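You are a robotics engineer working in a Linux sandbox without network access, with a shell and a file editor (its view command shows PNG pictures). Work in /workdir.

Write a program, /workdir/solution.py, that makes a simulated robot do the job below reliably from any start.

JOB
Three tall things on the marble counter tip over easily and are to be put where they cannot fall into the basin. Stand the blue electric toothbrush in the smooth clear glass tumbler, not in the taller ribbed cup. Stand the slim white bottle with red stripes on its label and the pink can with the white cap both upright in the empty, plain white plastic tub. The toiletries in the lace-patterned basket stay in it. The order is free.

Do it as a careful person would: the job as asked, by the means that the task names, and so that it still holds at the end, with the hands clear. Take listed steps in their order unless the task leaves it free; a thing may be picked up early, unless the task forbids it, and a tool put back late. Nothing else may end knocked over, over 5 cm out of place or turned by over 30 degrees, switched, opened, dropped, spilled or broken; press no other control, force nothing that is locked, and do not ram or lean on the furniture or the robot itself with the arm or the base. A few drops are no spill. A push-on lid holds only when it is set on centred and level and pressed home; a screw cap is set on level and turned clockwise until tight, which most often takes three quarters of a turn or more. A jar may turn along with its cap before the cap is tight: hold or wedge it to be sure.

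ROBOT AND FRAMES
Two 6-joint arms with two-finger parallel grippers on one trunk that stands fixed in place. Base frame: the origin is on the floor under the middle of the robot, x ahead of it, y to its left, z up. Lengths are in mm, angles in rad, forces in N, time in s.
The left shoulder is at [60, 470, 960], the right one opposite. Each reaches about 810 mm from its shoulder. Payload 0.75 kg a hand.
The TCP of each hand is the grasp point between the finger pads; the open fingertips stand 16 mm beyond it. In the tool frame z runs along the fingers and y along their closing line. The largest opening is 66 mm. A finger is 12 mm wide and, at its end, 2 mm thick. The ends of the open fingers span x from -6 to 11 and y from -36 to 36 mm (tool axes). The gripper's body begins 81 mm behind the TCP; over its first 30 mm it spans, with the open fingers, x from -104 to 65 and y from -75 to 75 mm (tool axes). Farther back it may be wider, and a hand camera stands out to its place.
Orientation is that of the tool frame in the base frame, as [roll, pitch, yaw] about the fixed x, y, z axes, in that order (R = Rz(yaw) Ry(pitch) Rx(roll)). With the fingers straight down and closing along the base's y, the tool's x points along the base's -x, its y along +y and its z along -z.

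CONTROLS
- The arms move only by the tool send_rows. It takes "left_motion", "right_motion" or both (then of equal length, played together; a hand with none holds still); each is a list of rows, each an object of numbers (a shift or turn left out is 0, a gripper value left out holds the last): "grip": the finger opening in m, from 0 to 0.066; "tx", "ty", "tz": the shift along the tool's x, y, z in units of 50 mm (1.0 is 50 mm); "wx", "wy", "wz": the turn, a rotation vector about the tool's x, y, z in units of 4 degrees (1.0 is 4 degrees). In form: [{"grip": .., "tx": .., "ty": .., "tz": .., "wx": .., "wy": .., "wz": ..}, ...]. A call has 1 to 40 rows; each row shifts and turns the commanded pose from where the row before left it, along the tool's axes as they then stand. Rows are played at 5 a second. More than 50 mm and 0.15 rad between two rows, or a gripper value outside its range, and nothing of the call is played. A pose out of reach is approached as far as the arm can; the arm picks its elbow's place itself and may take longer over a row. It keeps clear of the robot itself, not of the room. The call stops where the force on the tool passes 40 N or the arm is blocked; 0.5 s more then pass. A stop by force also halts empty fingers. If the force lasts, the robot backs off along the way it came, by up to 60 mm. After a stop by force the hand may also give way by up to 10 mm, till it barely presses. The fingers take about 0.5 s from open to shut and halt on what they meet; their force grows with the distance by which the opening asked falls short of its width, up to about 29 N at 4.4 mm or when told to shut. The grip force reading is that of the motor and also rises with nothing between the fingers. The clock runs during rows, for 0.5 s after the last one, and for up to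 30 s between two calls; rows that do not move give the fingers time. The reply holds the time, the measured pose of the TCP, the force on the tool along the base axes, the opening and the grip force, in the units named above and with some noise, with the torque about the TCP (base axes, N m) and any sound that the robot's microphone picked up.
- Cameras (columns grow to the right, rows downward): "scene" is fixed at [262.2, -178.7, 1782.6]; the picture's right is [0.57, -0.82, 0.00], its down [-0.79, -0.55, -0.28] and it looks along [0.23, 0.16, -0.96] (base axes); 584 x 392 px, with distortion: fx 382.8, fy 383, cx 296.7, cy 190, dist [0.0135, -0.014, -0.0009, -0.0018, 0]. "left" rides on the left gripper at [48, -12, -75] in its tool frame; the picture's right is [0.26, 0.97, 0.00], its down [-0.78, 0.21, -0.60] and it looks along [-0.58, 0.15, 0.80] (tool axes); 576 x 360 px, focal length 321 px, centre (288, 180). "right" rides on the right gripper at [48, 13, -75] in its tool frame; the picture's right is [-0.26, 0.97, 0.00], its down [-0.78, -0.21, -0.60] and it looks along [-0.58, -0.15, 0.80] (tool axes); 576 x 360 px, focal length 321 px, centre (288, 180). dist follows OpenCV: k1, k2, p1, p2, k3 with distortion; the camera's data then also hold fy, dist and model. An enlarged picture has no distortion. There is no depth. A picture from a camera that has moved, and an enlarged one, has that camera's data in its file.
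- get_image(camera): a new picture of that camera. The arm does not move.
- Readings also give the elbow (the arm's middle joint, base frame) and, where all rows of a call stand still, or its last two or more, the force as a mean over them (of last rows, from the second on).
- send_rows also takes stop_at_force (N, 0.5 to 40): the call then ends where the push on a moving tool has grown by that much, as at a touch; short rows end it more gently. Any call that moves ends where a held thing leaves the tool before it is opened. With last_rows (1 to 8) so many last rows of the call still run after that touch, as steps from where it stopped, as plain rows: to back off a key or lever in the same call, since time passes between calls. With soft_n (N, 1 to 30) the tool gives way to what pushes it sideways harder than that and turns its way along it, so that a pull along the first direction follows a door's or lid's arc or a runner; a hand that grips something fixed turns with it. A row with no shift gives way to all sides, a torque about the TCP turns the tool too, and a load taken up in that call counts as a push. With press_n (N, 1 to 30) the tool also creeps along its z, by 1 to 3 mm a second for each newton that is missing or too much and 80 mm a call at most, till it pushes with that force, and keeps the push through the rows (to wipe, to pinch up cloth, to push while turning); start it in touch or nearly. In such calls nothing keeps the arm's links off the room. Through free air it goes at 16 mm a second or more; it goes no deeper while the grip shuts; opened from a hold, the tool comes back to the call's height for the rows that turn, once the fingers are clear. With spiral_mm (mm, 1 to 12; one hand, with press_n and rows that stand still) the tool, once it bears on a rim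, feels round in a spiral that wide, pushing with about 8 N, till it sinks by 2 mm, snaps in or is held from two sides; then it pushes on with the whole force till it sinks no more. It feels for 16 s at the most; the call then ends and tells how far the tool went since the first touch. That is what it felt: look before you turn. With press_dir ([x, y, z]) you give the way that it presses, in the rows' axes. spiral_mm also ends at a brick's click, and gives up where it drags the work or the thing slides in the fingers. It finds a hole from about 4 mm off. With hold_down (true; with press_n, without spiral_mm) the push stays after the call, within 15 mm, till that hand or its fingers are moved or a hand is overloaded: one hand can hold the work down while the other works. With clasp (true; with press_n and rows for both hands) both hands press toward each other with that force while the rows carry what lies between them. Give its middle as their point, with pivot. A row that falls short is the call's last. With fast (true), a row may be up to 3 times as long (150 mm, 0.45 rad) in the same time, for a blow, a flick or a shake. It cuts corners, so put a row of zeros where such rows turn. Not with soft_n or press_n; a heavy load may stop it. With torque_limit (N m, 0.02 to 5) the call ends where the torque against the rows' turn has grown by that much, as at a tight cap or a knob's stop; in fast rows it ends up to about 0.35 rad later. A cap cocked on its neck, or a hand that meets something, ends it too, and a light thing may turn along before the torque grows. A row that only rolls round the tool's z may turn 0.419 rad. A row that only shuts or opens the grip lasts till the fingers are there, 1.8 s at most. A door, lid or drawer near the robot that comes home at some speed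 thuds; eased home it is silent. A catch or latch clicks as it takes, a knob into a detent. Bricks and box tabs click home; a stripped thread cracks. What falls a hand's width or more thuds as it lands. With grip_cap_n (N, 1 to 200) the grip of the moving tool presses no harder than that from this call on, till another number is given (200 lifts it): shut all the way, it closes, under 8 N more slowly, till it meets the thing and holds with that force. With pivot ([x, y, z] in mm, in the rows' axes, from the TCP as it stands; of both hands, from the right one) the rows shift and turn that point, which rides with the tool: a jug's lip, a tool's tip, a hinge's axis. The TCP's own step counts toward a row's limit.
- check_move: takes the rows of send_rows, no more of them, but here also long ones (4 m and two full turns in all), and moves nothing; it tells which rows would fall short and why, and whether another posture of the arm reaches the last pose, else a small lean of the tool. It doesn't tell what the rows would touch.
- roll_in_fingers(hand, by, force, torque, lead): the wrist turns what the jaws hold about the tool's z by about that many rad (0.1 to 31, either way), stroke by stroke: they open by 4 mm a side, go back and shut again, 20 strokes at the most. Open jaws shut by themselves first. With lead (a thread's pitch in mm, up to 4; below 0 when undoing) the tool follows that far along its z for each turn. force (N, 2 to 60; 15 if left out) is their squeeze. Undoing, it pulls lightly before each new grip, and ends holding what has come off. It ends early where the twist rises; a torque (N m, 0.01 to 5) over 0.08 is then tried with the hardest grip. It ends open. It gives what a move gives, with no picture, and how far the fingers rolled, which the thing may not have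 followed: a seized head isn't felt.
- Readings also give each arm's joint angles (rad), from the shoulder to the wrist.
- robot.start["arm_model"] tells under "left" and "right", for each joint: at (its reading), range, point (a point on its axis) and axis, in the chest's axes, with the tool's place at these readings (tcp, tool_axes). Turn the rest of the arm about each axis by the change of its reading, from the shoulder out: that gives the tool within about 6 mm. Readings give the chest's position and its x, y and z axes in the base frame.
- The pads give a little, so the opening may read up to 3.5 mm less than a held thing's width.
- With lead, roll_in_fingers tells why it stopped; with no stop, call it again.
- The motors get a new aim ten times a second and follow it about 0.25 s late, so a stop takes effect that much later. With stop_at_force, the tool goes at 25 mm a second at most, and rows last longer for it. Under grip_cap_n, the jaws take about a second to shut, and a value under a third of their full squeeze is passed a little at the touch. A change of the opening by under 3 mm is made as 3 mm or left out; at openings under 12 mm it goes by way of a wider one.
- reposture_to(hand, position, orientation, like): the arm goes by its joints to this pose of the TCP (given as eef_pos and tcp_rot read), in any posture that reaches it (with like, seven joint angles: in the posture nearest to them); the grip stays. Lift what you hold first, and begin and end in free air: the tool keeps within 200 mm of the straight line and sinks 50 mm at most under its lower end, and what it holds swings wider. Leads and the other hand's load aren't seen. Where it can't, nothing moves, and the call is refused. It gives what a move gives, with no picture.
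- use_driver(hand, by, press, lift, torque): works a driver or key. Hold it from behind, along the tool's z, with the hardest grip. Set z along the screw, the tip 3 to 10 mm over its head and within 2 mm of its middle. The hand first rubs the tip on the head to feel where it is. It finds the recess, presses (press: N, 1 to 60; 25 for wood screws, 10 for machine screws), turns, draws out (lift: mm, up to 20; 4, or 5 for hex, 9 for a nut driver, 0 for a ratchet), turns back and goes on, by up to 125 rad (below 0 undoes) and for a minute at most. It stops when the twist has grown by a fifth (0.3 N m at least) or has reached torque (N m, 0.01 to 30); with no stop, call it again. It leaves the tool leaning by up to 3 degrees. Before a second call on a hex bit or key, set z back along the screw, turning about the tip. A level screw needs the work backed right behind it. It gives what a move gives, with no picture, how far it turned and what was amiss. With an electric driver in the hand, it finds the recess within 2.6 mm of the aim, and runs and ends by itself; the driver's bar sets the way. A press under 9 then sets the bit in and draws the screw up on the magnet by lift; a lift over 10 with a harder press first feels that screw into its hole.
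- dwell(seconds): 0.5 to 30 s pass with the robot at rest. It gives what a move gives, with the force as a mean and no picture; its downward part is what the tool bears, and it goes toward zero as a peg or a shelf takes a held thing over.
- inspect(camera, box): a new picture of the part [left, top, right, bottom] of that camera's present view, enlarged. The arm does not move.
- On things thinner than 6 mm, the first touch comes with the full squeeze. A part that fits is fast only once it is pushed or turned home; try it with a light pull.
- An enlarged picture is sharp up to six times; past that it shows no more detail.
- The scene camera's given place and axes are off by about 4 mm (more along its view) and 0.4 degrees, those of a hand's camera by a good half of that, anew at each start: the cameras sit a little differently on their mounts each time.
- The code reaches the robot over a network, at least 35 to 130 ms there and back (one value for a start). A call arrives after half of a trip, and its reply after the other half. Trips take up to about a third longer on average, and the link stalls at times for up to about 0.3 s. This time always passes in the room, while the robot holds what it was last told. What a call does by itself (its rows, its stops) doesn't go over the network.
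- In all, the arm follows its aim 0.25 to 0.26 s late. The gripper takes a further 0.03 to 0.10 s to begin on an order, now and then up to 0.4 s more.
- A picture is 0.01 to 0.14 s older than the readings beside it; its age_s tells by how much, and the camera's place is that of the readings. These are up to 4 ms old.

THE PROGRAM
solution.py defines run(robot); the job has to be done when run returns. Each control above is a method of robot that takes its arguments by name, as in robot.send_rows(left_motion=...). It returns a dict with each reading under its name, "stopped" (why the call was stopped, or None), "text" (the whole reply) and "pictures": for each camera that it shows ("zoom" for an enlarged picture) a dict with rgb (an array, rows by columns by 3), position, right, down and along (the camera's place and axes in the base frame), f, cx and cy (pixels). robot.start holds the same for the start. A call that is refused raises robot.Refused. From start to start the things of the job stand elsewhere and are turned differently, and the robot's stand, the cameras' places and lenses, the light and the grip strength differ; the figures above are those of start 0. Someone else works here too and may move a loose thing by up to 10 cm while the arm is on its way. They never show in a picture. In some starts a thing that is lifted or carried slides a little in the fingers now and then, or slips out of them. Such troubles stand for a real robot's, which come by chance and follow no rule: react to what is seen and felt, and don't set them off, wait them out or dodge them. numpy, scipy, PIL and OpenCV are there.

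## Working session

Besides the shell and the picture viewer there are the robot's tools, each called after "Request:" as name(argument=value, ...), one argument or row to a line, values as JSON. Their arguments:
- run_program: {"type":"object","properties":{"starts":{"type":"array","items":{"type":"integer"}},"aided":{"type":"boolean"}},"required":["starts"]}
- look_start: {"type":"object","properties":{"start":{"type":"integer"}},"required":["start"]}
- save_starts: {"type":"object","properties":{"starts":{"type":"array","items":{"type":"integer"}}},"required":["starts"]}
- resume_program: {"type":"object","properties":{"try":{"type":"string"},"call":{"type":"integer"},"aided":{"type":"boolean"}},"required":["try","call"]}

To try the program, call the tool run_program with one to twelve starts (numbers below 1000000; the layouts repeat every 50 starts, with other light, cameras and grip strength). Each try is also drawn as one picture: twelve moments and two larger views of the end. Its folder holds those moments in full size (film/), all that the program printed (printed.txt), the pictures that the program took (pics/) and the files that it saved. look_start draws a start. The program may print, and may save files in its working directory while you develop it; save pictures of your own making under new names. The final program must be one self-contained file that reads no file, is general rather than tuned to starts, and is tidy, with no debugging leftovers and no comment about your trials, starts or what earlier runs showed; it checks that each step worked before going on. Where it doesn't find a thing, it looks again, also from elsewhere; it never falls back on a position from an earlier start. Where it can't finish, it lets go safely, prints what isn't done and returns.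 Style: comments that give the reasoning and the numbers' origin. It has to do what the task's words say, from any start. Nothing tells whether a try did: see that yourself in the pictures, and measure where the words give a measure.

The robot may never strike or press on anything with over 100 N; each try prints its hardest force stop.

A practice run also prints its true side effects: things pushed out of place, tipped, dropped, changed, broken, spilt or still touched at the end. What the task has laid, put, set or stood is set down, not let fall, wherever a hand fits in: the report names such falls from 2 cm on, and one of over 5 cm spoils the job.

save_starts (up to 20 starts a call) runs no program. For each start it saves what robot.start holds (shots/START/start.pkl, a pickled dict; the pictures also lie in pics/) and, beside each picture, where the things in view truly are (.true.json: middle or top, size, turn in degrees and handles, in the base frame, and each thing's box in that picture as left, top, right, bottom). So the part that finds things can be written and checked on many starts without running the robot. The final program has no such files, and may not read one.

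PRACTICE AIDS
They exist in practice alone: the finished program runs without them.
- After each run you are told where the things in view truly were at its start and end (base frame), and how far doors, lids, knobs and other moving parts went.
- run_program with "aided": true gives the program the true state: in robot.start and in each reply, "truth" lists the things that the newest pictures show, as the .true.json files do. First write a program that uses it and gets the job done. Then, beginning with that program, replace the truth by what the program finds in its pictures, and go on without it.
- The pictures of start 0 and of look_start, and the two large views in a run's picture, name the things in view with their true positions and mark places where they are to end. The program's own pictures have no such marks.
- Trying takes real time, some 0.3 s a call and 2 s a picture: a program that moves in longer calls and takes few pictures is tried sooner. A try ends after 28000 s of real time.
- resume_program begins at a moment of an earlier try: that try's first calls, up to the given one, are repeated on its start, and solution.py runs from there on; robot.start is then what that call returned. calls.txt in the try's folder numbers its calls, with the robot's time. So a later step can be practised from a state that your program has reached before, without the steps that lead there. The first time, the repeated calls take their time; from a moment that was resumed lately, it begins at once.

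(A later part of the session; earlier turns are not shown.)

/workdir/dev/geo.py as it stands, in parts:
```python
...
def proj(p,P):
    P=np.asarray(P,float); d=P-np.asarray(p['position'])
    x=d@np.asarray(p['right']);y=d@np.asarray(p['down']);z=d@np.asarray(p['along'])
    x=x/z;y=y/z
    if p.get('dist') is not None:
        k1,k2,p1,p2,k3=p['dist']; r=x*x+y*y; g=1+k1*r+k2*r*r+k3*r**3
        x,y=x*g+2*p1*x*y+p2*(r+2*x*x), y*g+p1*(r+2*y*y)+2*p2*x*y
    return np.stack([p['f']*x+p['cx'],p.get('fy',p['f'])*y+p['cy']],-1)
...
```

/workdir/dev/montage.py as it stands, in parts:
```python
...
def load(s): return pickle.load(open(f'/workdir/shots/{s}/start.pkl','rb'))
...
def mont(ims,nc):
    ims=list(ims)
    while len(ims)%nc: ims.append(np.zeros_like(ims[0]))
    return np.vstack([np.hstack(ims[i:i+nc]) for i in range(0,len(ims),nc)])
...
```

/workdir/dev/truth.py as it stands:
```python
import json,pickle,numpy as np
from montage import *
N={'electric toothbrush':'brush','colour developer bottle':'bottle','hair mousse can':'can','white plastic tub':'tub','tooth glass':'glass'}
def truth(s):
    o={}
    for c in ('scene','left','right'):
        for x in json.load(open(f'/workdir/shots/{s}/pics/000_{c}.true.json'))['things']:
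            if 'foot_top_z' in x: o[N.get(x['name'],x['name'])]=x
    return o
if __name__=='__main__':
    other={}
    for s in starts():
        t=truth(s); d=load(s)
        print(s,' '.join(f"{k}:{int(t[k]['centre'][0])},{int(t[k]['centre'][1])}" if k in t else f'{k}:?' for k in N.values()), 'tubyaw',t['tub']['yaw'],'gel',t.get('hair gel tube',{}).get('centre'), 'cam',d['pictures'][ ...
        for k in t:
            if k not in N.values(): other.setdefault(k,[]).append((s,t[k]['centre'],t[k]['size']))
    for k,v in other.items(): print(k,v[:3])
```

Request:
run_program(
  starts=[0],
  aided=true,
)

```text
start 0: the program ran to its end; ended at 32 s after 32 calls; force stops 0; side effects: none; picture: runs/003_start0/film.png
truly, at the start (base frame, mm): electric toothbrush middle [409.0, -196.0, 1002.0], turned 86.0 degrees; tooth glass top [593.0, -194.0, 907.0], turned 0.0 degrees; colour developer bottle middle [572.0, 104.0, 966.0], turned 161.0 degrees; white plastic tub top [436.0, -54.0, 899.0], turned -110.0 degrees; hair mousse can middle [630.0, -105.0, 985.0], turned 41.0 degrees; electric toothbrush head middle [421.0, -197.0, 1103.0], turned to -0.0 degrees (shut 0.0, open 360.0); white plastic tub middle [436.0, -54.0, 934.0], turned -110.0 degrees; tooth glass middle [593.0, -194.0, 941.0], turned 0.0 degrees; hair gel tube middle [712.0, 64.0, 1015.0], turned -135.0 degrees; deodorant stick middle [714.0, 143.0, 985.0], turned -110.0 degrees
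truly, at the end (base frame, mm): electric toothbrush middle [409.0, -196.0, 1002.0], turned 86.0 degrees; colour developer bottle middle [572.0, 104.0, 966.0], turned 161.0 degrees; white plastic tub top [436.0, -54.0, 899.0], turned -110.0 degrees; hair mousse can middle [630.0, -105.0, 985.0], turned 41.0 degrees; tooth glass middle [593.0, -194.0, 941.0], turned 0.0 degrees; white plastic tub middle [436.0, -54.0, 934.0], turned -110.0 degrees; electric toothbrush head middle [421.0, -197.0, 1103.0], turned to -0.0 degrees (shut 0.0, open 360.0); ribbed rinse cup middle [794.0, -188.0, 958.0], turned 180.0 degrees; hair gel tube middle [712.0, 64.0, 1015.0], turned -135.0 degrees; deodorant stick middle [714.0, 143.0, 985.0], turned -110.0 degrees; hair wax tin middle [804.0, -105.0, 923.0], turned -120.0 degrees; dental floss card middle [719.0, 208.0, 968.0], turned -95.0 degrees; body foam can middle [763.0, 100.0, 1003.0], turned -110.0 degrees; herb tonic bottle middle [757.0, 35.0, 979.0], turned -110.0 degrees; lace pattern basket middle [750.0, 142.0, 959.0], turned 173.0 degrees; basin hot tap middle [755.0, -388.0, 959.0], turned to 0.0 degrees (shut 0.0, open 180.0)
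truly, parts that move: electric toothbrush head turns from 0 (shut) to 360 (open) degrees: -0 at the start, -0 to -0 on the way, -0 at the end; basin hot tap turns from 0 (shut) to 180 (open) degrees: 0 at the start, 0 to 0 on the way, 0 at the end; basin plug rod slides from 0 (shut) to 20 (open) mm: -0 at the start, -0 to -0 on the way, -0 at the end; electric toothbrush button slides from 0 (shut) to 4 (open) mm: -0 at the start, -0 to -0 on the way, -0 at the end; basin cold tap turns from 0 (shut) to 180 (open) degrees: 0 at the start, 0 to 0 on the way, 0 at the end
0, 9.8] [0.232, -0.616, 0.0, 1.855, -0.012, 1.56, 0.056] None []
go t 7.6 err [-6.4 -2.1 -2.6] [ 0.65  0.68 -0.11] F [-9.1, 1.5, -8.2] [0.089, -0.475, 0.0, 1.756, 0.215, 1.112, -0.274] None []
go t 9.8 err [-2.7 -3.2 -1.5] [ 0.25  0.72 -0.32] F [-13.4, -3.0, -8.5] [0.183, -0.054, 0.0, 1.454, 0.527, 0.929, -0.641] None []
zero t 10.8 err [-1.9 -2.5 -0.4] [ 0.44  0.58 -0.16] F [-13.0, -1.5, -9.0] [0.183, -0.052, 0.0, 1.449, 0.531, 0.929, -0.642] None []
zero t 11.8 err [-1.8 -2.4 -0.1] [ 0.44  0.58 -0.16] F [-12.1, -2.2, -7.9] [0.183, -0.051, 0.0, 1.447, 0.531, 0.929, -0.642] None []
go t 13.9 err [-0.5 -2.1  4. ] [ 0.34 -0.32 -0.08] F [-3.0, -0.9, 3.9] [0.309, 0.15, 0.0, 1.524, 0.656, 0.667, -0.831] None []
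go t 15.4 err [-3.  -1.5 -2.5] [-0.13  0.69  0.17] F [-13.6, -7.2, -1.0] [0.433, 0.325, 0.0, 1.503, 0.81, 0.433, -0.944] None []
go t 16.6 err [-1.5 -1.  -1.8] [0.17 0.18 0.21] F [-15.9, -6.9, -2.4] [0.433, 0.326, 0.0, 1.497, 0.82, 0.428, -0.953] None []
go t 17.5 err [-1.  -1.  -2.3] [0.13 0.3  0.14] F [-14.0, -6.7, -4.1] [0.435, 0.326, 0.0, 1.491, 0.805, 0.431, -0.937] None []
go t 18.4 err [-1.2 -0.6 -2.6] [0.05 0.3  0.27] F [-14.0, -5.1, -4.7] [0.435, 0.326, 0.0, 1.485, 0.796, 0.438, -0.929] None []
go t 19.4 err [-1.4 -0.6 -4.8] [-0.05  0.53  0.18] F [-12.2, -4.9, -4.6] [0.435, 0.326, 0.0, 1.484, 0.789, 0.442, -0.92] None []
go t 20.4 err [-2.3  2.  -1.9] [0.13 0.38 0.29] F [-15.1, -4.8, -4.6] [0.433, 0.326, 0.0, 1.475, 0.785, 0.447, -0.916] None []
go t 21.3 err [-2.7  1.7 -0.7] [0.17 0.26 0.25] F [-15.9, -5.1, -2.9] [0.428, 0.326, 0.0, 1.471, 0.789, 0.45, -0.92] None []
go t 22.2 err [-2.9  1.2 -0.6] [0.13 0.14 0.22] F [-17.6, -4.5, -3.0] [0.421, 0.328, 0.0, 1.468, 0.794, 0.456, -0.93] None []
go t 23.2 err [-2.9  0.2 -0.3] [0.13 0.22 0.21] F [-16.4, -5.6, -2.6] [0.414, 0.332, 0.0, 1.463, 0.801, 0.463, -0.939] None []
go t 24.1 err [-2.9 -0.1 -0.4] [0.21 0.3  0.29] F [-16.4, -5.4, -1.4] [0.407, 0.333, 0.0, 1.459, 0.806, 0.468, -0.944] None []
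go t 25.1 err [-2.4  0.5 -0.5] [0.15 0.32 0.18] F [-17.5, -5.5, -2.0] [0.401, 0.34, 0.0, 1.45, 0.808, 0.475, -0.948] None []
dwell t 26.6 err [-2.1  0.5 -0.2] [0.25 0.26 0.23] F [-15.8, -3.4, -1.6] [0.401, 0.34, 0.0, 1.449, 0.808, 0.475, -0.948] None []
go t 29.4 err [ -0.4  -3.5 -10.2] [ 0.78  1.16 -0.03] F [9.3, -19.7, 5.3] [1.091, 0.281, 0.0, 1.281, -0.649, 1.148, 1.051] None []
go t 31.3 err [-3.7  0.8  2.2] [-0.33  0.45 -0.28] F [-11.9, 17.6, -4.0] [0.983, 0.52, 0.0, 1.182, -0.855, 1.166, 1.396] None []
```

```bash
cd /workdir/runs/003_start0; ls . pics film; head -40 printed.txt; cat calls.txt | head -40
```

```text
.:
calls.txt
film
film.png
log.pkl
pics
printed.txt
solution.py

film:
00_0s.png
01_6s.png
02_6s.png
03_11s.png
04_16s.png
05_16s.png
06_21s.png
07_21s.png
08_27s.png
09_32s.png
10_32s.png
11_32s.png

pics:
000_left.json
000_left.png
000_right.json
000_right.png
000_scene.json
000_scene.png
008_zoom.json
008_zoom.png
009_zoom.json
009_zoom.png
016_right.json
016_right.png
017_scene.json
017_scene.png
018_zoom.json
018_zoom.png
034_left.json
034_left.png
035_scene.json
035_scene.png
036_zoom.json
036_zoom.png
zero t 0.9 err [ 0.3 -0.1  0. ] [ 0.   -0.11  0.11] F [2.0, 0.5, 2.8] [0.855, -0.054, 0.0, 1.403, -0.002, 1.803, 0.853] None []
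zero t 1.9 err [ 0.2  0.  -0.1] [ 0.   -0.11  0.11] F [1.9, 0.7, 2.1] [0.855, -0.054, 0.0, 1.405, -0.002, 1.803, 0.853] None []
zero t 2.8 err [ 0.2  0.  -0.1] [ 0.   -0.11  0.11] F [2.0, 1.3, 1.8] [0.855, -0.054, 0.0, 1.405, -0.002, 1.803, 0.853] None []
t: 2.8
left_eef_pos: [287.8, 42.4, 1093.9]
left_tcp_rot: [3.128, -0.004, 3.141]
left_wrist_force: [3.9, -6.4, 4.0]
left_mean force: [4.36, -6.64, 5.13]
left_ft_torque: [0.17, 0.19, -0.06]
left_grip_width: 65.9
left_finger_force: 0.0
left_joint angles: [1.082, 0.552, 0.0, 0.646, -0.003, 1.958, 1.08]
left_elbow: [158.1, 286.0, 1184.1]
right_eef_pos: [279.2, -218.1, 1128.6]
right_tcp_rot: [-3.133, -0.005, -3.14]
right_wrist_force: [2.0, 1.3, 1.8]
right_mean force: [1.99, 0.53, 1.94]
right_ft_torque: [-0.05, 0.14, 0.05]
right_grip_width: 65.9
right_finger_force: 0.1
right_joint angles: [0.855, -0.054, 0.0, 1.405, -0.002, 1.803, 0.853]
right_elbow: [88.0, -436.9, 1262.9]
right joints allow a turn about the tool's z of: [2.094, -3.84]
chest position: [0.1, -0.2, 959.9]
chest axes: [[1.0, 0.0, 0.0], [0.0, 1.0, 0.0], [0.0, 0.0, 1.0]]
every row is in reach
go t 5.6 err [ 0.7 -0.3 -1.2] [0.28 0.46 0.02] F [8.0, 4.0, 9.8] [0.232, -0.616, 0.0, 1.855, -0.012, 1.56, 0.056] None []
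go t 7.6 err [-6.4 -2.1 -2.6] [ 0.65  0.68 -0.11] F [-9.1, 1.5, -8.2] [0.089, -0.475, 0.0, 1.756, 0.215, 1.112, -0.274] None []
go t 9.8 err [-2.7 -3.2 -1.5] [ 0.25  0.72 -0.32] F [-13.4, -3.0, -8.5] [0.183, -0.054, 0.0, 1.454, 0.527, 0.929, -0.641] None []
zero t 10.8 err [-1.9 -2.5 -0.4] [ 0.44  0.58 -0.16] F [-13.0, -1.5, -9.0] [0.183, -0.052, 0.0, 1.449, 0.531, 0.929, -0.642] None []
zero t 11.8 err [-1.8 -2.4 -0.1] [ 0.44  0.58 -0.16] F [-12.1, -2.2, -7.9] [0.183, -0.051, 0.0, 1.447, 0.531, 0.929, -0.642] None []
go t 13.9 err [-0.5 -2.1  4. ] [ 0.34 -0.32 -0.08] F [-3.0, -0.9, 3.9] [0.309, 0.15, 0.0, 1.524, 0.656, 0.667, -0.831] None []
go t 15.4 err [-3.  -1.5 -2.5] [-0.13  0.69  0.17] F [-13.6, -7.2, -1.0] [0.433, 0.325, 0.0, 1.503, 0.81, 0.433, -0.944] None []
go t 16.6 err [-1.5 -1.  -1.8] [0.17 0.18 0.21] F [-15.9, -6.9, -2.4] [0.433, 0.326, 0.0, 1.497, 0.82, 0.428, -0.953] None []
go t 17.5 err [-1.  -1.  -2.3] [0.13 0.3  0.14] F [-14.0, -6.7, -4.1] [0.435, 0.326, 0.0, 1.491, 0.805, 0.431, -0.937] None []
go t 18.4 err [-1.2 -0.6 -2.6] [0.05 0.3  0.27] F [-14.0, -5.1, -4.7] [0.435, 0.326, 0.0, 1.485, 0.796, 0.438, -0.929] None []
go t 19.4 err [-1.4 -0.6 -4.8] [-0.05  0.53  0.18] F [-12.2, -4.9, -4.6] [0.435, 0.326, 0.0, 1.484, 0.789, 0.442, -0.92] None []
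go t 20.4 err [-2.3  2.  -1.9] [0.13 0.38 0.29] F [-15.1, -4.8, -4.6] [0.433, 0.326, 0.0, 1.475, 0.785, 0.447, -0.916] None []
go t 21.3 err [-2.7  1.7 -0.7] [0.17 0.26 0.25] F [-15.9, -5.1, -2.9] [0.428, 0.326, 0.0, 1.471, 0.789, 0.45, -0.92] None []
go t 22.2 err [-2.9  1.2 -0.6] [0.13 0.14 0.22] F [-17.6, -4.5, -3.0] [0.421, 0.328, 0.0, 1.468, 0.794, 0.456, -0.93] None []
1 0.9 s send_rows
2 1.9 s send_rows
3 2.8 s send_rows
4 2.9 s check_move
5 5.6 s send_rows
6 7.6 s send_rows
7 7.7 s inspect
8 7.7 s inspect
9 9.8 s send_rows
10 10.8 s send_rows
11 11.8 s send_rows
12 13.9 s send_rows
13 15.4 s send_rows
14 15.5 s get_image
15 15.6 s get_image
16 15.6 s inspect
17 16.6 s send_rows
18 17.5 s send_rows
19 18.4 s send_rows
20 19.4 s send_rows
21 20.4 s send_rows
22 21.3 s send_rows
23 22.2 s send_rows
24 23.2 s send_rows
25 24.1 s send_rows
26 25.1 s send_rows
27 26.6 s dwell
28 29.4 s send_rows
29 31.3 s send_rows
30 31.5 s get_image
31 31.5 s get_image
32 31.6 s inspect
```

View /workdir/runs/003_start0/film.png

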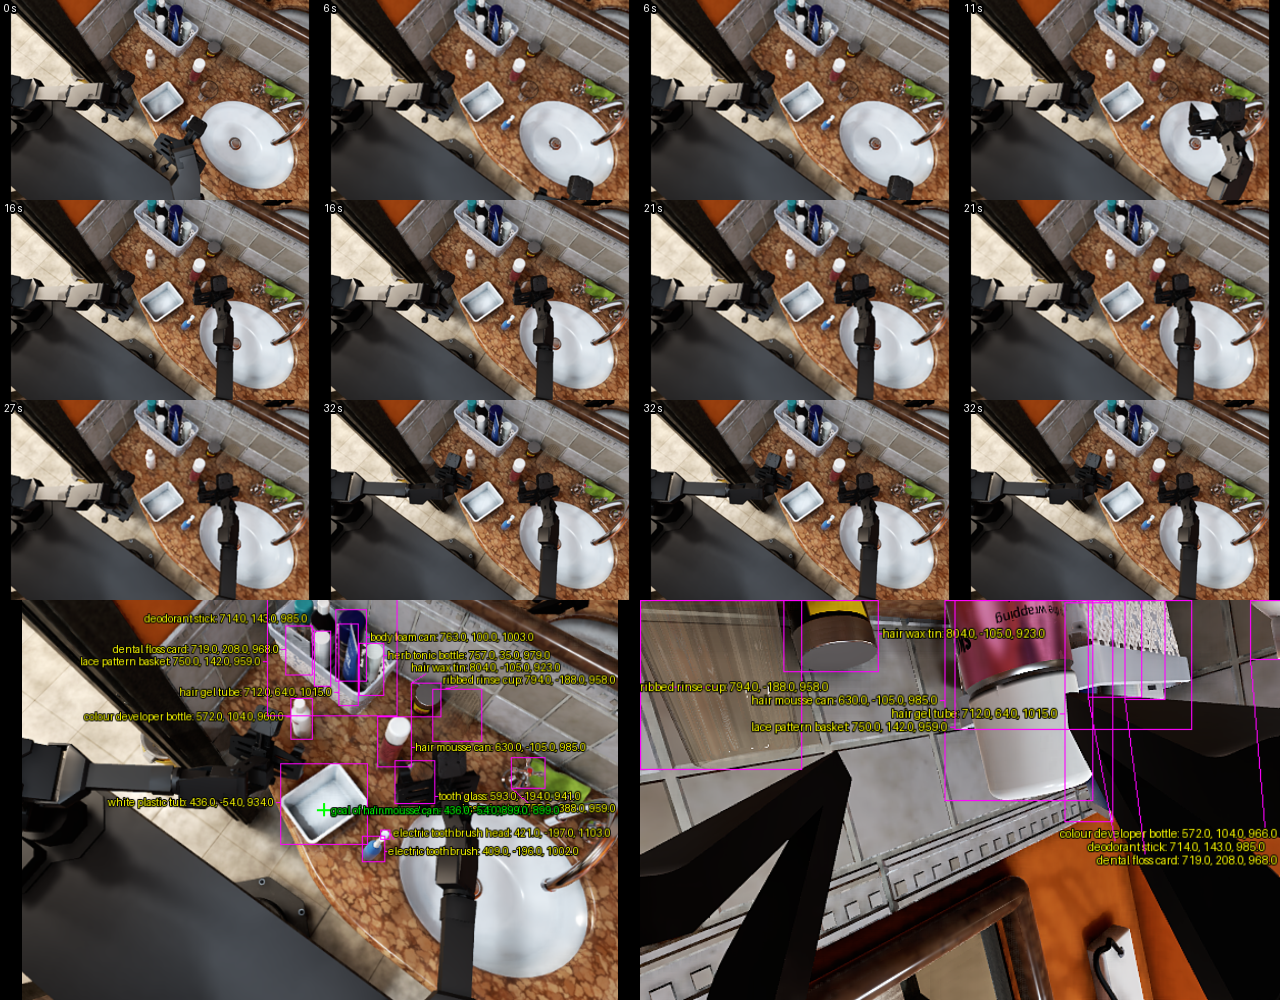

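```bash
cd /workdir/dev; python3 - <<'E'
from geo import *
log=pickle.load(open('../runs/003_start0/log.pkl','rb'))
ims=[]
for tag,r in log:
    for c,p in r.get('pictures',{}).items():
        print(tag,c,{a:(b if a!='rgb' else b.shape) for a,b in p.items()})
        if c!='scene':
            im=np.zeros((700,860,3),np.uint8);x=p['rgb'][:700,:860,::-1];im[:x.shape[0],:x.shape[1]]=x;ims.append(im)
seen={}
for tag,r in log:
    for x in r.get('truth',[]) or []:
        if isinstance(x,dict): seen[x['name']]=x
for k,x in seen.items(): print(x)
print(log[-1][1].keys())
cv2.imwrite('o.png',mont(ims,2))
E
```

```text
z zoom {'position': array([ 262.2, -178.7, 1782.6]), 'right': array([ 0.5673, -0.8235,  0.    ]), 'down': array([-0.7916, -0.5454, -0.2755]), 'along': array([ 0.2268,  0.1563, -0.9613]), 'f': 750.4, 'cx': 206.9, 'cy': 215.1, 'age_s': 0.04, 'rgb': (391, 584, 3)}
z zoom {'position': array([ 262.2, -178.7, 1782.6]), 'right': array([ 0.5673, -0.8235,  0.    ]), 'down': array([-0.7916, -0.5454, -0.2755]), 'along': array([ 0.2268,  0.1563, -0.9613]), 'f': 1152.8, 'cx': 71.0, 'cy': 150.5, 'age_s': 0.047, 'rgb': (391, 584, 3)}
h right {'position': array([ 511. , -216.3, 1044.8]), 'right': array([-0.5944,  0.7709,  0.2289]), 'down': array([ 0.0658, -0.2371,  0.9693]), 'along': array([0.8014, 0.5912, 0.0901]), 'f': 321.3, 'cx': 288.0, 'cy': 180.0, 'age_s': 0.029, 'rgb': (360, 576, 3)}
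h scene {'position': array([ 262.2, -178.7, 1782.6]), 'right': array([ 0.5673, -0.8235,  0.    ]), 'down': array([-0.7916, -0.5454, -0.2755]), 'along': array([ 0.2268,  0.1563, -0.9613]), 'f': 382.8, 'cx': 296.7, 'cy': 190.0, 'fy': 383.0, 'dist': array([ 0.0135, -0.014 , -0.0009, -0.0018,  0.    ]), 'model': 'radial', 'age_s': 0.045, 'rgb': (392, 584, 3)}
z zoom {'position': array([ 262.2, -178.7, 1782.6]), 'right': array([ 0.5673, -0.8235,  0.    ]), 'down': array([-0.7916, -0.5454, -0.2755]), 'along': array([ 0.2268,  0.1563, -0.9613]), 'f': 938.0, 'cx': 87.7, 'cy': 268.9, 'age_s': 0.038, 'rgb': (391, 584, 3)}
h left {'position': array([ 401.5,   53.6, 1034.8]), 'right': array([-0.3278,  0.9237, -0.1979]), 'down': array([0.0124, 0.2138, 0.9768]), 'along': array([ 0.9446,  0.3178, -0.0816]), 'f': 321.3, 'cx': 288.0, 'cy': 180.0, 'age_s': 0.025, 'rgb': (360, 576, 3)}
h scene {'position': array([ 262.2, -178.7, 1782.6]), 'right': array([ 0.5673, -0.8235,  0.    ]), 'down': array([-0.7916, -0.5454, -0.2755]), 'along': array([ 0.2268,  0.1563, -0.9613]), 'f': 382.8, 'cx': 296.7, 'cy': 190.0, 'fy': 383.0, 'dist': array([ 0.0135, -0.014 , -0.0009, -0.0018,  0.    ]), 'model': 'radial', 'age_s': 0.025, 'rgb': (392, 584, 3)}
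z zoom {'position': array([ 262.2, -178.7, 1782.6]), 'right': array([ 0.5673, -0.8235,  0.    ]), 'down': array([-0.7916, -0.5454, -0.2755]), 'along': array([ 0.2268,  0.1563, -0.9613]), 'f': 883.1, 'cx': 433.6, 'cy': 276.0, 'age_s': 0.019, 'rgb': (391, 584, 3)}
{'name': 'electric toothbrush', 'centre': [409.0, -196.0, 1002.0], 'size': [31.0, 31.0, 215.0], 'yaw': 86.0, 'tilt': 0, 'foot_top_z': [895.0, 1110.0]}
{'name': 'tooth glass', 'centre': [593.0, -194.0, 941.0], 'size': [80.0, 78.0, 92.0], 'yaw': 0.0, 'tilt': 0, 'foot_top_z': [895.0, 987.0]}
{'name': 'colour developer bottle', 'centre': [572.0, 104.0, 966.0], 'size': [44.0, 44.0, 142.0], 'yaw': 161.0, 'tilt': 0, 'foot_top_z': [895.0, 1037.0]}
{'name': 'white plastic tub', 'centre': [436.0, -54.0, 934.0], 'size': [115.0, 150.0, 78.0], 'yaw': -110.0, 'tilt': 0, 'foot_top_z': [895.0, 973.0]}
{'name': 'hair mousse can', 'centre': [630.0, -105.0, 985.0], 'size': [46.0, 45.0, 180.0], 'yaw': 41.0, 'tilt': 0, 'foot_top_z': [895.0, 1075.0]}
{'name': 'electric toothbrush head', 'centre': [421.0, -197.0, 1103.0], 'moves': 'turns', 'axis': [-1.0, 0.07, 0.0], 'pivot': [415.0, -197.0, 1103.0], 'now': -0.0, 'shut_open': [0.0, 360.0]}
{'name': 'hair gel tube', 'centre': [712.0, 64.0, 1015.0], 'size': [66.0, 46.0, 232.0], 'yaw': -135.0, 'tilt': 0, 'foot_top_z': [899.0, 1131.0]}
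{'name': 'deodorant stick', 'centre': [714.0, 143.0, 985.0], 'size': [36.0, 35.0, 172.0], 'yaw': -110.0, 'tilt': 0, 'foot_top_z': [899.0, 1071.0]}
{'name': 'basin hot tap', 'centre': [755.0, -388.0, 959.0], 'handles': [[755.0, -388.0, 961.0]], 'moves': 'turns', 'axis': [0.0, 0.0, 1.0], 'pivot': [755.0, -388.0, 895.0], 'now': 0.0, 'shut_open': [0.0, 180.0]}
{'name': 'basin plug rod', 'centre': [754.0, -493.0, 958.0], 'handles': [[754.0, -493.0, 959.0]], 'moves': 'slides', 'axis': [0.0, 0.0, 1.0], 'now': -0.0, 'shut_open': [0.0, 20.0]}
{'name': 'electric toothbrush button', 'centre': [428.0, -197.0, 985.0], 'handles': [[432.0, -198.0, 985.0]], 'moves': 'slides', 'axis': [-1.0, 0.07, 0.0], 'now': -0.0, 'shut_open': [0.0, 4.0]}
{'name': 'ribbed rinse cup', 'centre': [794.0, -188.0, 958.0], 'size': [86.0, 84.0, 125.0], 'yaw': 180.0, 'tilt': 180, 'foot_top_z': [895.0, 1020.0]}
{'name': 'basin cold tap', 'centre': [747.0, -592.0, 959.0], 'handles': [[747.0, -592.0, 961.0]], 'moves': 'turns', 'axis': [0.0, 0.0, 1.0], 'pivot': [747.0, -592.0, 895.0], 'now': 0.0, 'shut_open': [0.0, 180.0]}
{'name': 'green basin cloth', 'centre': [808.0, -467.0, 905.0], 'corners': [[780.0, -539.0, 912.0], [831.0, -538.0, 916.0], [830.0, -397.0, 907.0], [773.0, -406.0, 910.0]], 'top_z': 923.0, 'own_corners': [[811.0, -398.0, 896.0], [809.0, -531.0, 896.0], [780.0, -539.0, 912.0], [773.0, -406.0, 910.0]], 'lies_open': 0.34}
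{'name': 'hair wax tin', 'centre': [804.0, -105.0, 923.0], 'size': [62.0, 60.0, 56.0], 'yaw': -120.0, 'tilt': 0, 'foot_top_z': [895.0, 951.0]}
{'name': 'herb tonic bottle', 'centre': [757.0, 35.0, 979.0], 'size': [40.0, 39.0, 160.0], 'yaw': -110.0, 'tilt': 0, 'foot_top_z': [899.0, 1059.0]}
{'name': 'body foam can', 'centre': [763.0, 100.0, 1003.0], 'size': [58.0, 57.0, 208.0], 'yaw': -110.0, 'tilt': 0, 'foot_top_z': [899.0, 1107.0]}
{'name': 'lace pattern basket', 'centre': [750.0, 142.0, 959.0], 'size': [135.0, 285.0, 128.0], 'yaw': 173.0, 'tilt': 0, 'foot_top_z': [895.0, 1023.0]}
{'name': 'dental floss card', 'centre': [719.0, 208.0, 968.0], 'size': [72.0, 17.0, 138.0], 'yaw': -95.0, 'tilt': 0, 'foot_top_z': [899.0, 1037.0]}
dict_keys(['stopped', 'text', '2.31 times; it has an f, cx and cy of its own', 'truth', 'pictures'])
```

View /workdir/dev/o.png

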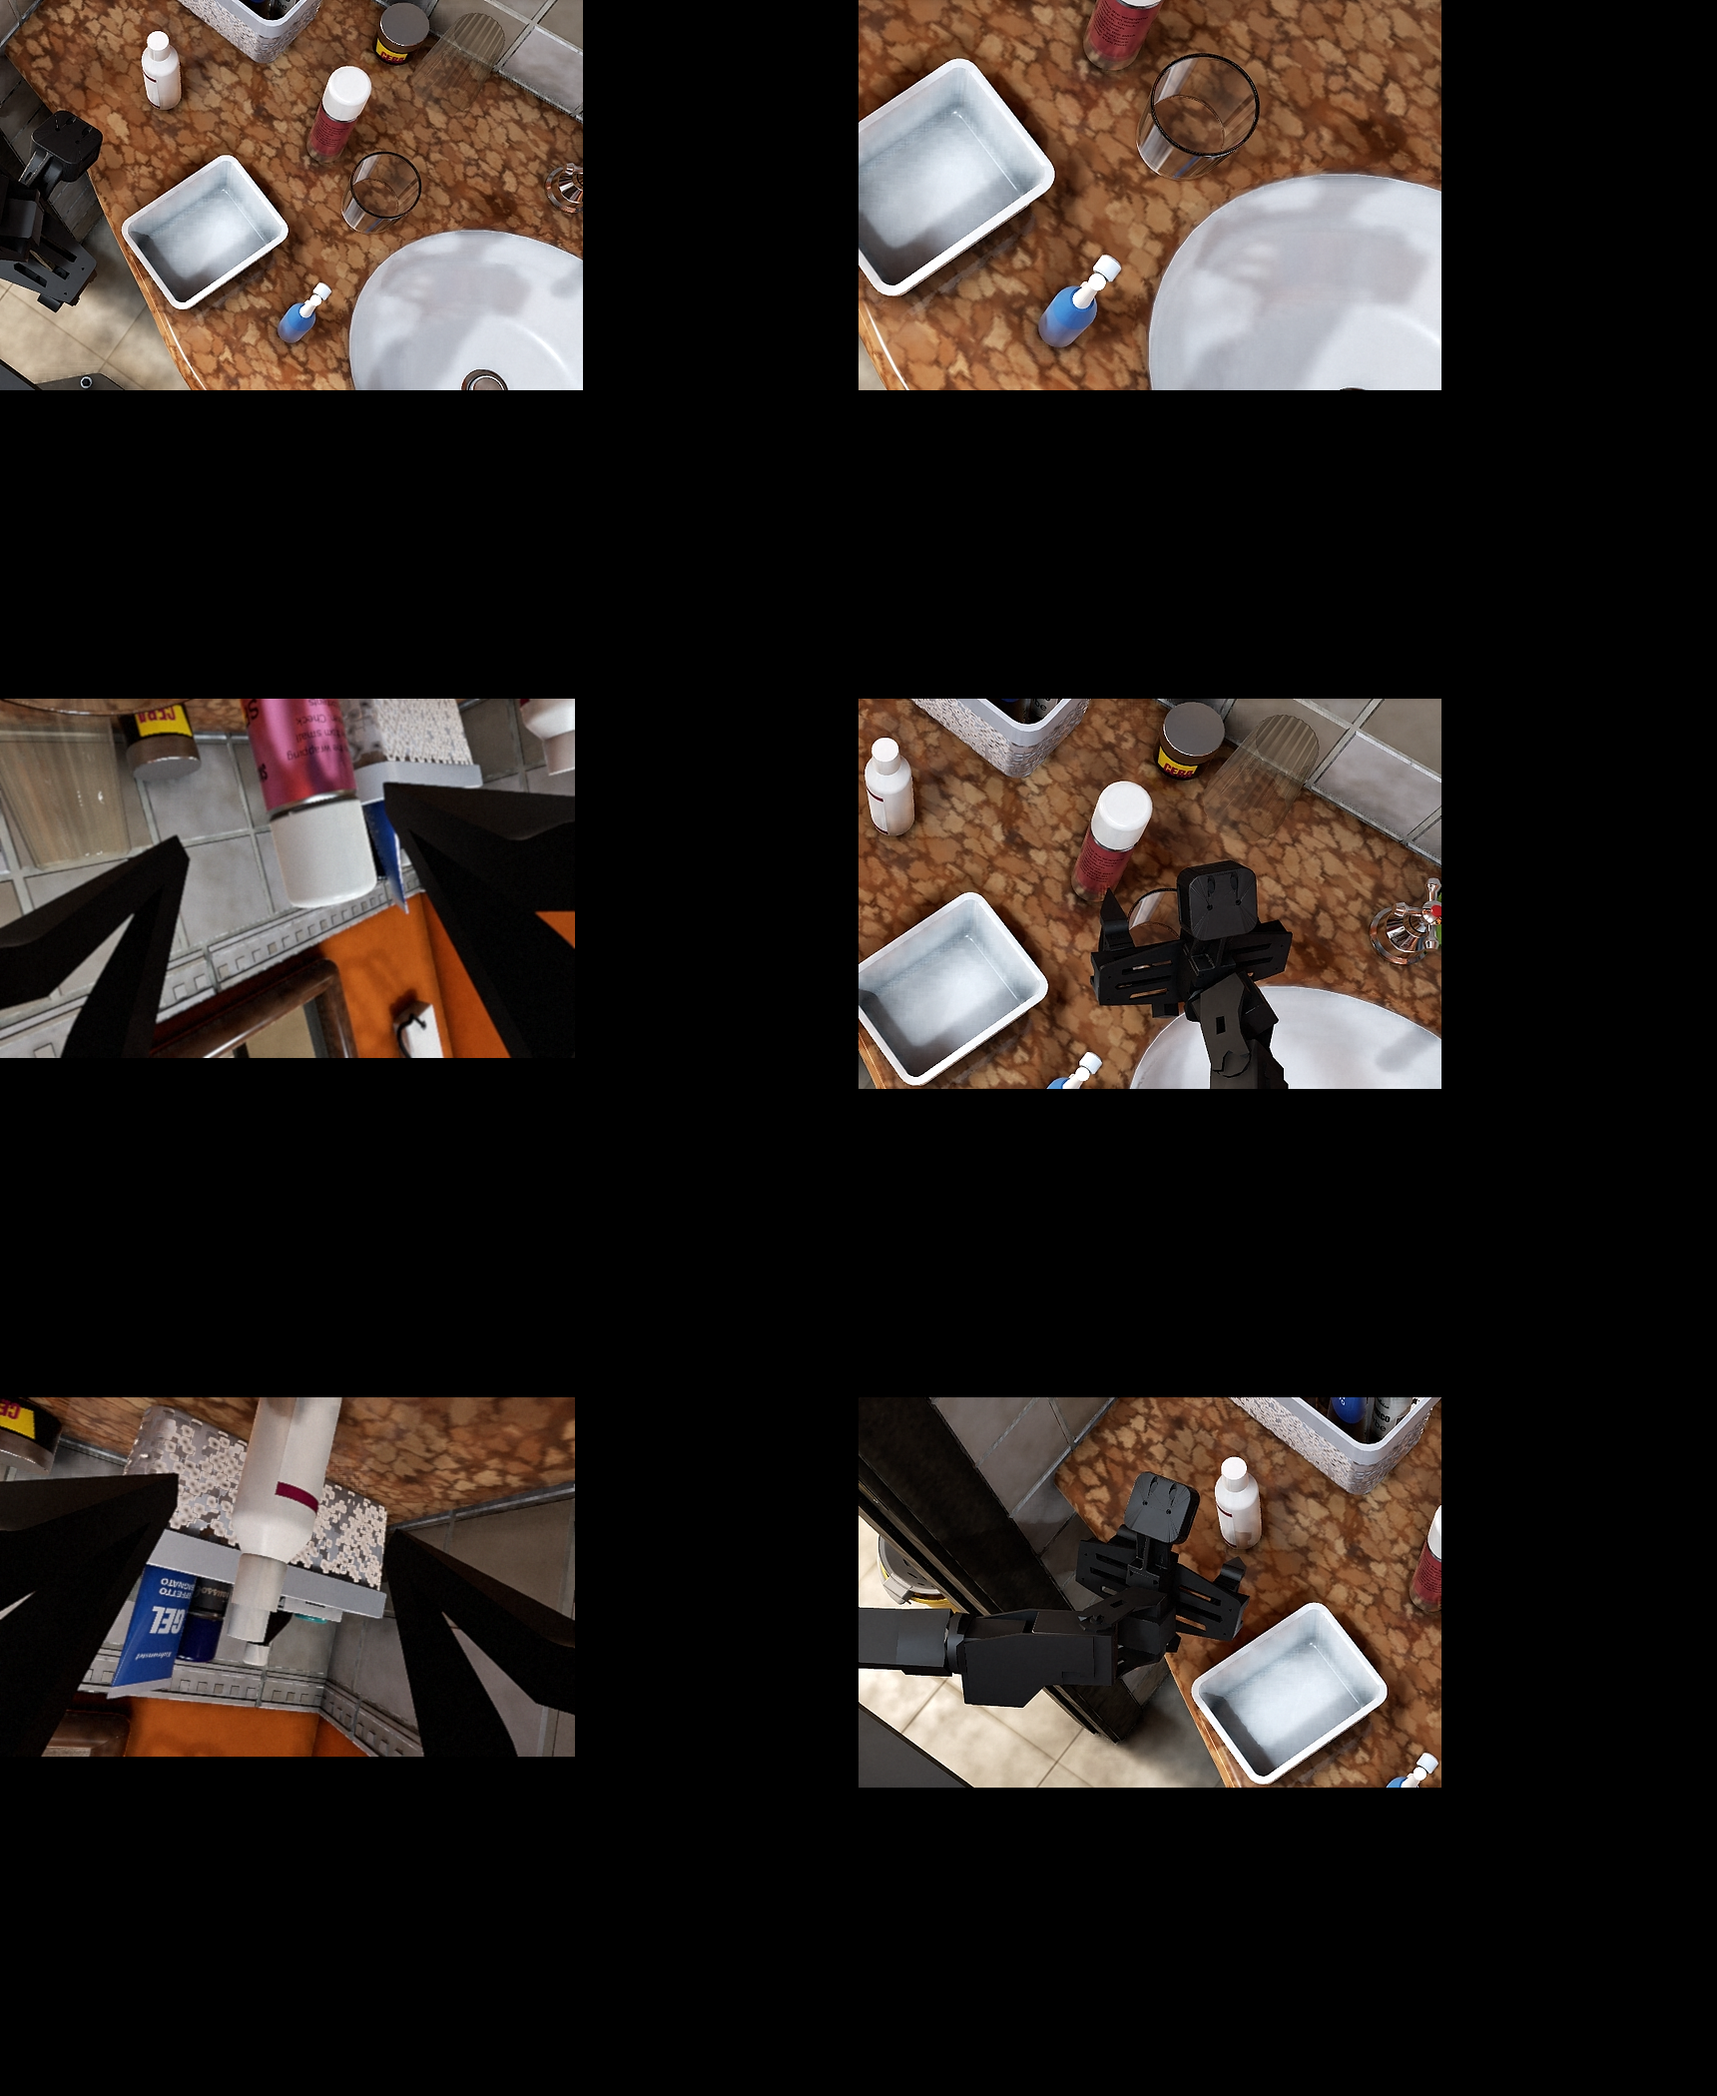

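```bash
cd /workdir/dev; cat >> geo.py <<'E'
def ring(c,r,z,n=48):
    a=np.linspace(0,2*np.pi,n); return np.stack([c[0]+r*np.cos(a),c[1]+r*np.sin(a),np.full(n,z)],-1)
def draw(im,p,P,col=(0,255,0),k=1):
    P=np.asarray(P,float)
    if ((P-p['position'])@p['along']).min()<5: return
    cv2.polylines(im,[np.round(((proj(p,P)+0.5)*k-0.5)*8).astype(np.int32)],False,col,1,cv2.LINE_AA,3)
E
python3 - <<'E'
from geo import *
log=pickle.load(open('../runs/003_start0/log.pkl','rb'))
ims=[]
P=[(c,p) for tag,r in log for c,p in r.get('pictures',{}).items() if c!='scene']
d=load(0)['pictures']
for c,p in [P[0],P[1],P[2],P[4],('l',d['left']),('r',d['right'])]:
    im=cv2.resize(p['rgb'][:360,:576,::-1],None,fx=1.5,fy=1.5,interpolation=cv2.INTER_CUBIC)
    for cc,prof in [((630,-105),[(22.5,0),(22.5,135),(22.5,180)]),((572,104),[(22,0),(22,105),(12,118),(12,142)]),((409,-196),[(15,0),(15,120),(3,215)]),((593,-194),[(35,0),(40,92)]),((804,-105),[(30,56)]),((714,143),[(18,176)])]:
        for r,z in prof: draw(im,p,ring(cc,r,895+z),k=1.5)
    a=np.radians(-110);R=np.array([[np.cos(a),-np.sin(a)],[np.sin(a),np.cos(a)]])
    Q=np.array([[1,1],[1,-1],[-1,-1],[-1,1],[1,1]])*[57.5,75]@R.T+[436,-54]
    draw(im,p,np.c_[Q,np.full(5,973)],k=1.5)
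    ims.append(im)
cv2.imwrite('o.png',mont(ims,2))
E
```

```text
(no output)
```

View /workdir/dev/o.png

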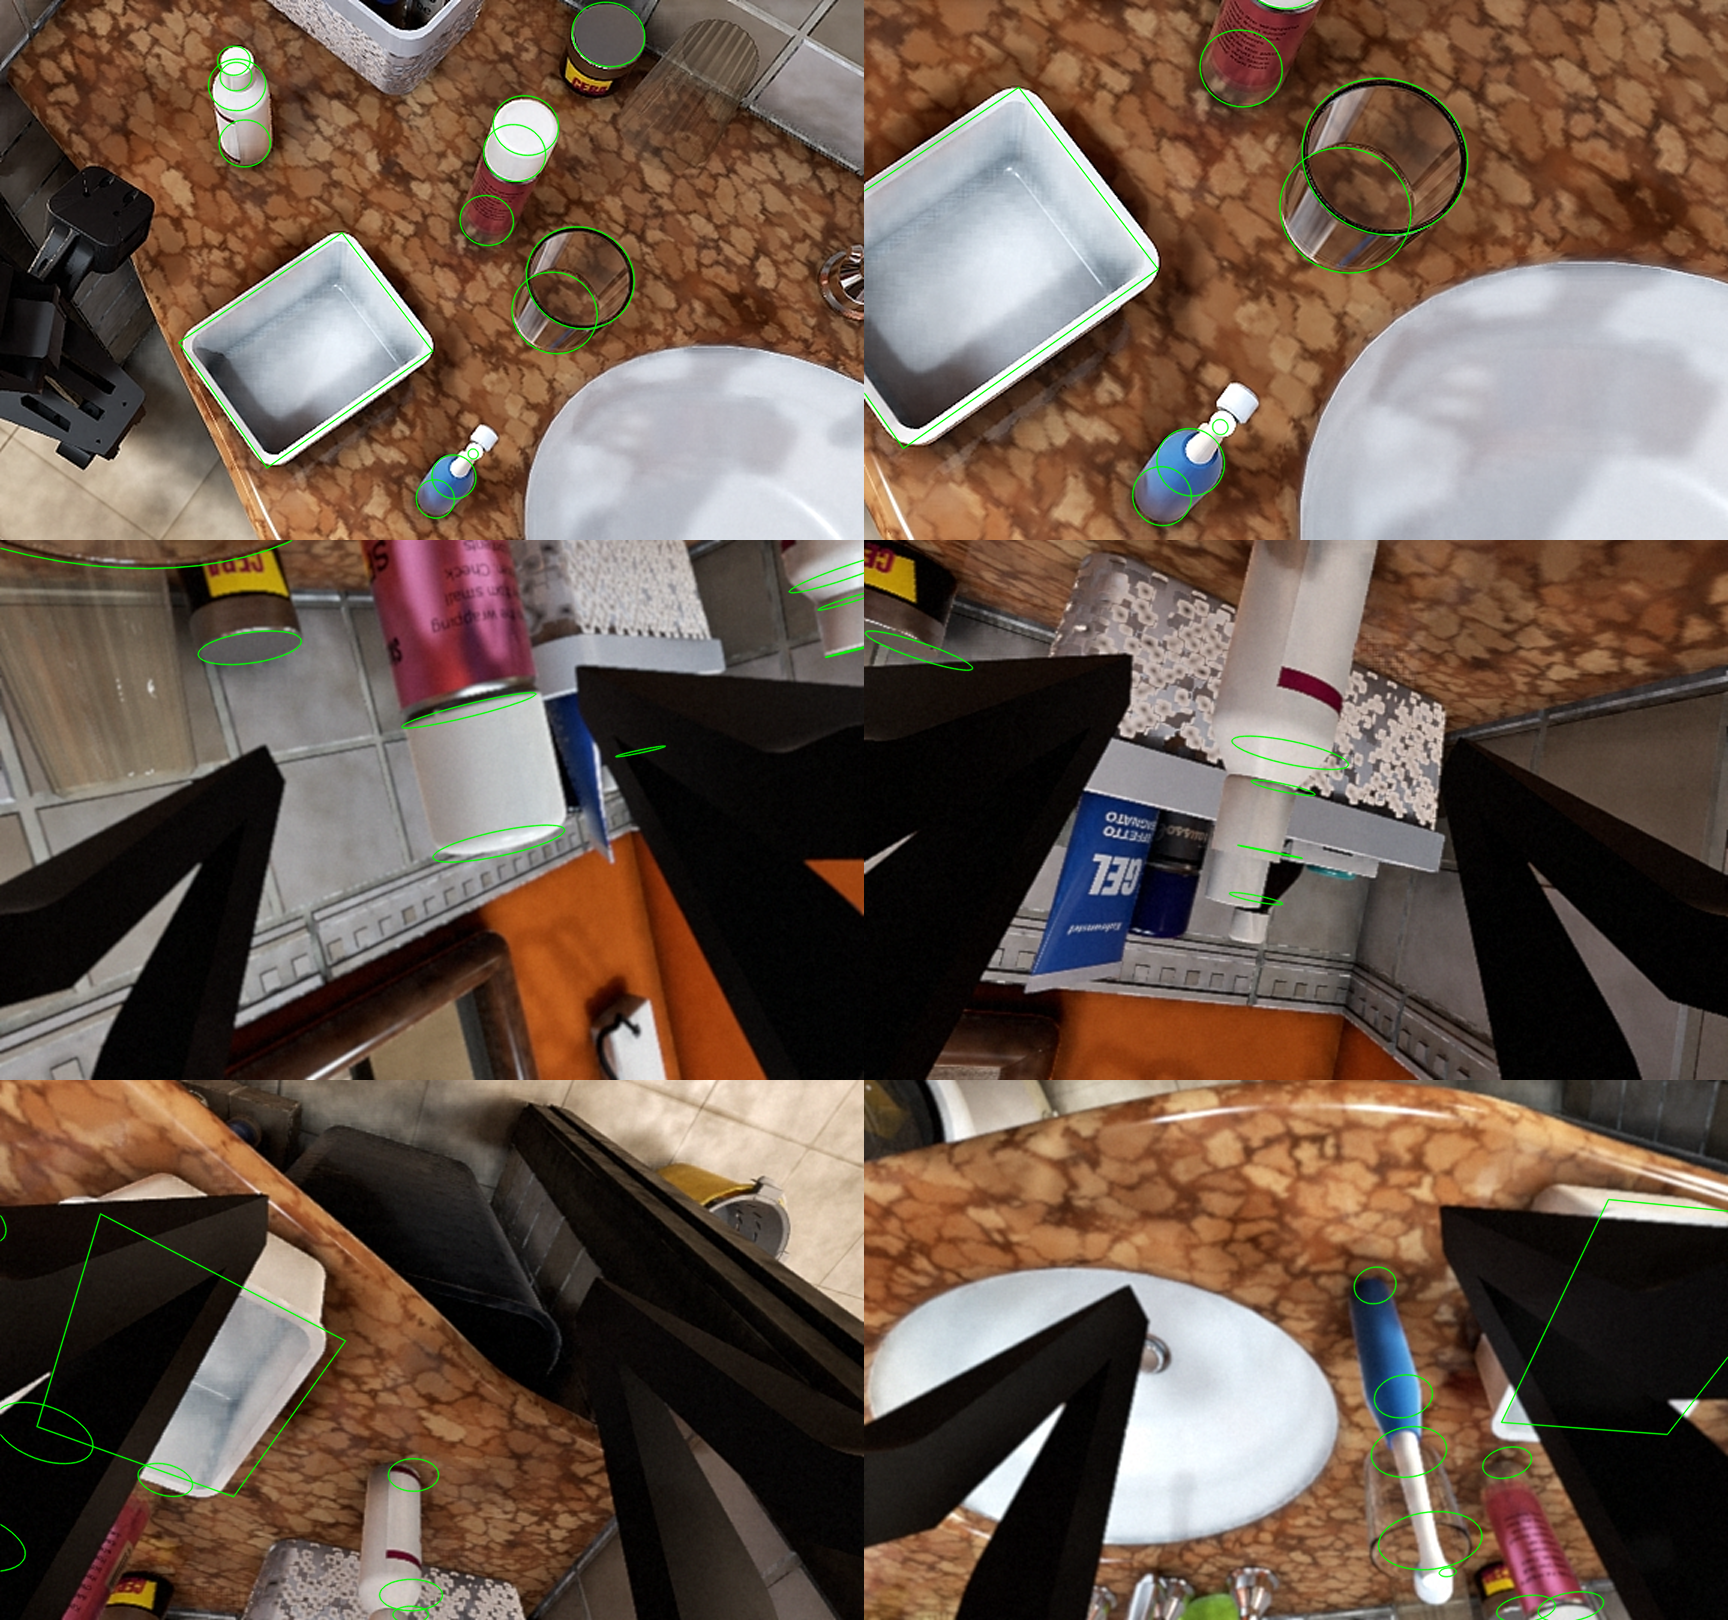

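```bash
cd /workdir; cat > solution.py <<'E'
import numpy as np, pickle
from scipy.spatial.transform import Rotation as Rot
def pose(r,a): return np.array(r[a+'_eef_pos']),Rot.from_euler('xyz',r[a+'_tcp_rot']).as_matrix()
def ori(yaw,pitch,roll=0): return Rot.from_euler('ZYZ',np.radians([yaw,90+pitch,roll])).as_matrix()
def run(robot):
    cmd={a:pose(robot.start,a) for a in ('left','right')}
    log=[]; sc=robot.start['pictures']['scene']
    def zoom(P,half,r=None):
        d=np.array(P)-sc['position']; z=d@sc['along']
        u=sc['f']*(d@sc['right'])/z+sc['cx']; v=sc['f']*(d@sc['down'])/z+sc['cy']; h=half*sc['f']/z
        b=[max(0,u-h),max(0,v-h),min(584,u+h),min(392,v+h)]
        log.append((r,robot.inspect(camera='scene',box=[int(x) for x in b])))
    def go(a,p,R,still=1,grip=None):
        p0,R0=cmd[a]; p=np.array(p,float)
        w=Rot.from_matrix(R0.T@R).as_rotvec()
        n=int(max(np.linalg.norm(p-p0)/20,np.linalg.norm(w)/0.08,1))+1
        rows=[];Rc=R0
        for i in range(n):
            t=Rc.T@(p-p0)/n/50; ww=np.degrees(w/n)/4
            rows.append(dict(tx=t[0],ty=t[1],tz=t[2],wx=ww[0],wy=ww[1],wz=ww[2]))
            if grip is not None: rows[-1]['grip']=grip
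            Rc=Rc@Rot.from_rotvec(w/n).as_matrix()
        rows+=[dict(tx=0.)]*still
        r=robot.send_rows(**{a+'_motion':rows}); cmd[a]=(p,R); print(r['stopped'],pose(r,a)[0]-p,r[a+'_joint angles']); return r
    T={x['name']:x for x in robot.start['truth'] if 'size' in x and 'centre' in x}
    for n in ['electric toothbrush','colour developer bottle','hair mousse can','tooth glass','white plastic tub']:
        zoom(T[n]['centre'],90)
    r=go('right',[330,-300,1180],ori(10,70))
    for p,R in [([560,-250,1230],ori(0,45)),([560,-250,1230],ori(0,45,50)),([560,-250,1230],ori(0,45,-45)),([560,-250,1230],ori(0,45,-100)),([560,-250,1230],ori(70,45,0))]:
        r=go('right',p,R); zoom(np.array(p)-R[:,2]*80,150,r)
    r=go('right',[560,-250,1230],ori(20,45),grip=0.03); zoom([480,-280,1250],280,r)
    log.append((r,robot.get_image(camera='right')))
    r=go('right',[560,-250,1230],ori(20,45),grip=0.045)
    log.append((r,robot.get_image(camera='right')))
    pickle.dump(log,open('log.pkl','wb'))
E
```

```text
(no output)
```

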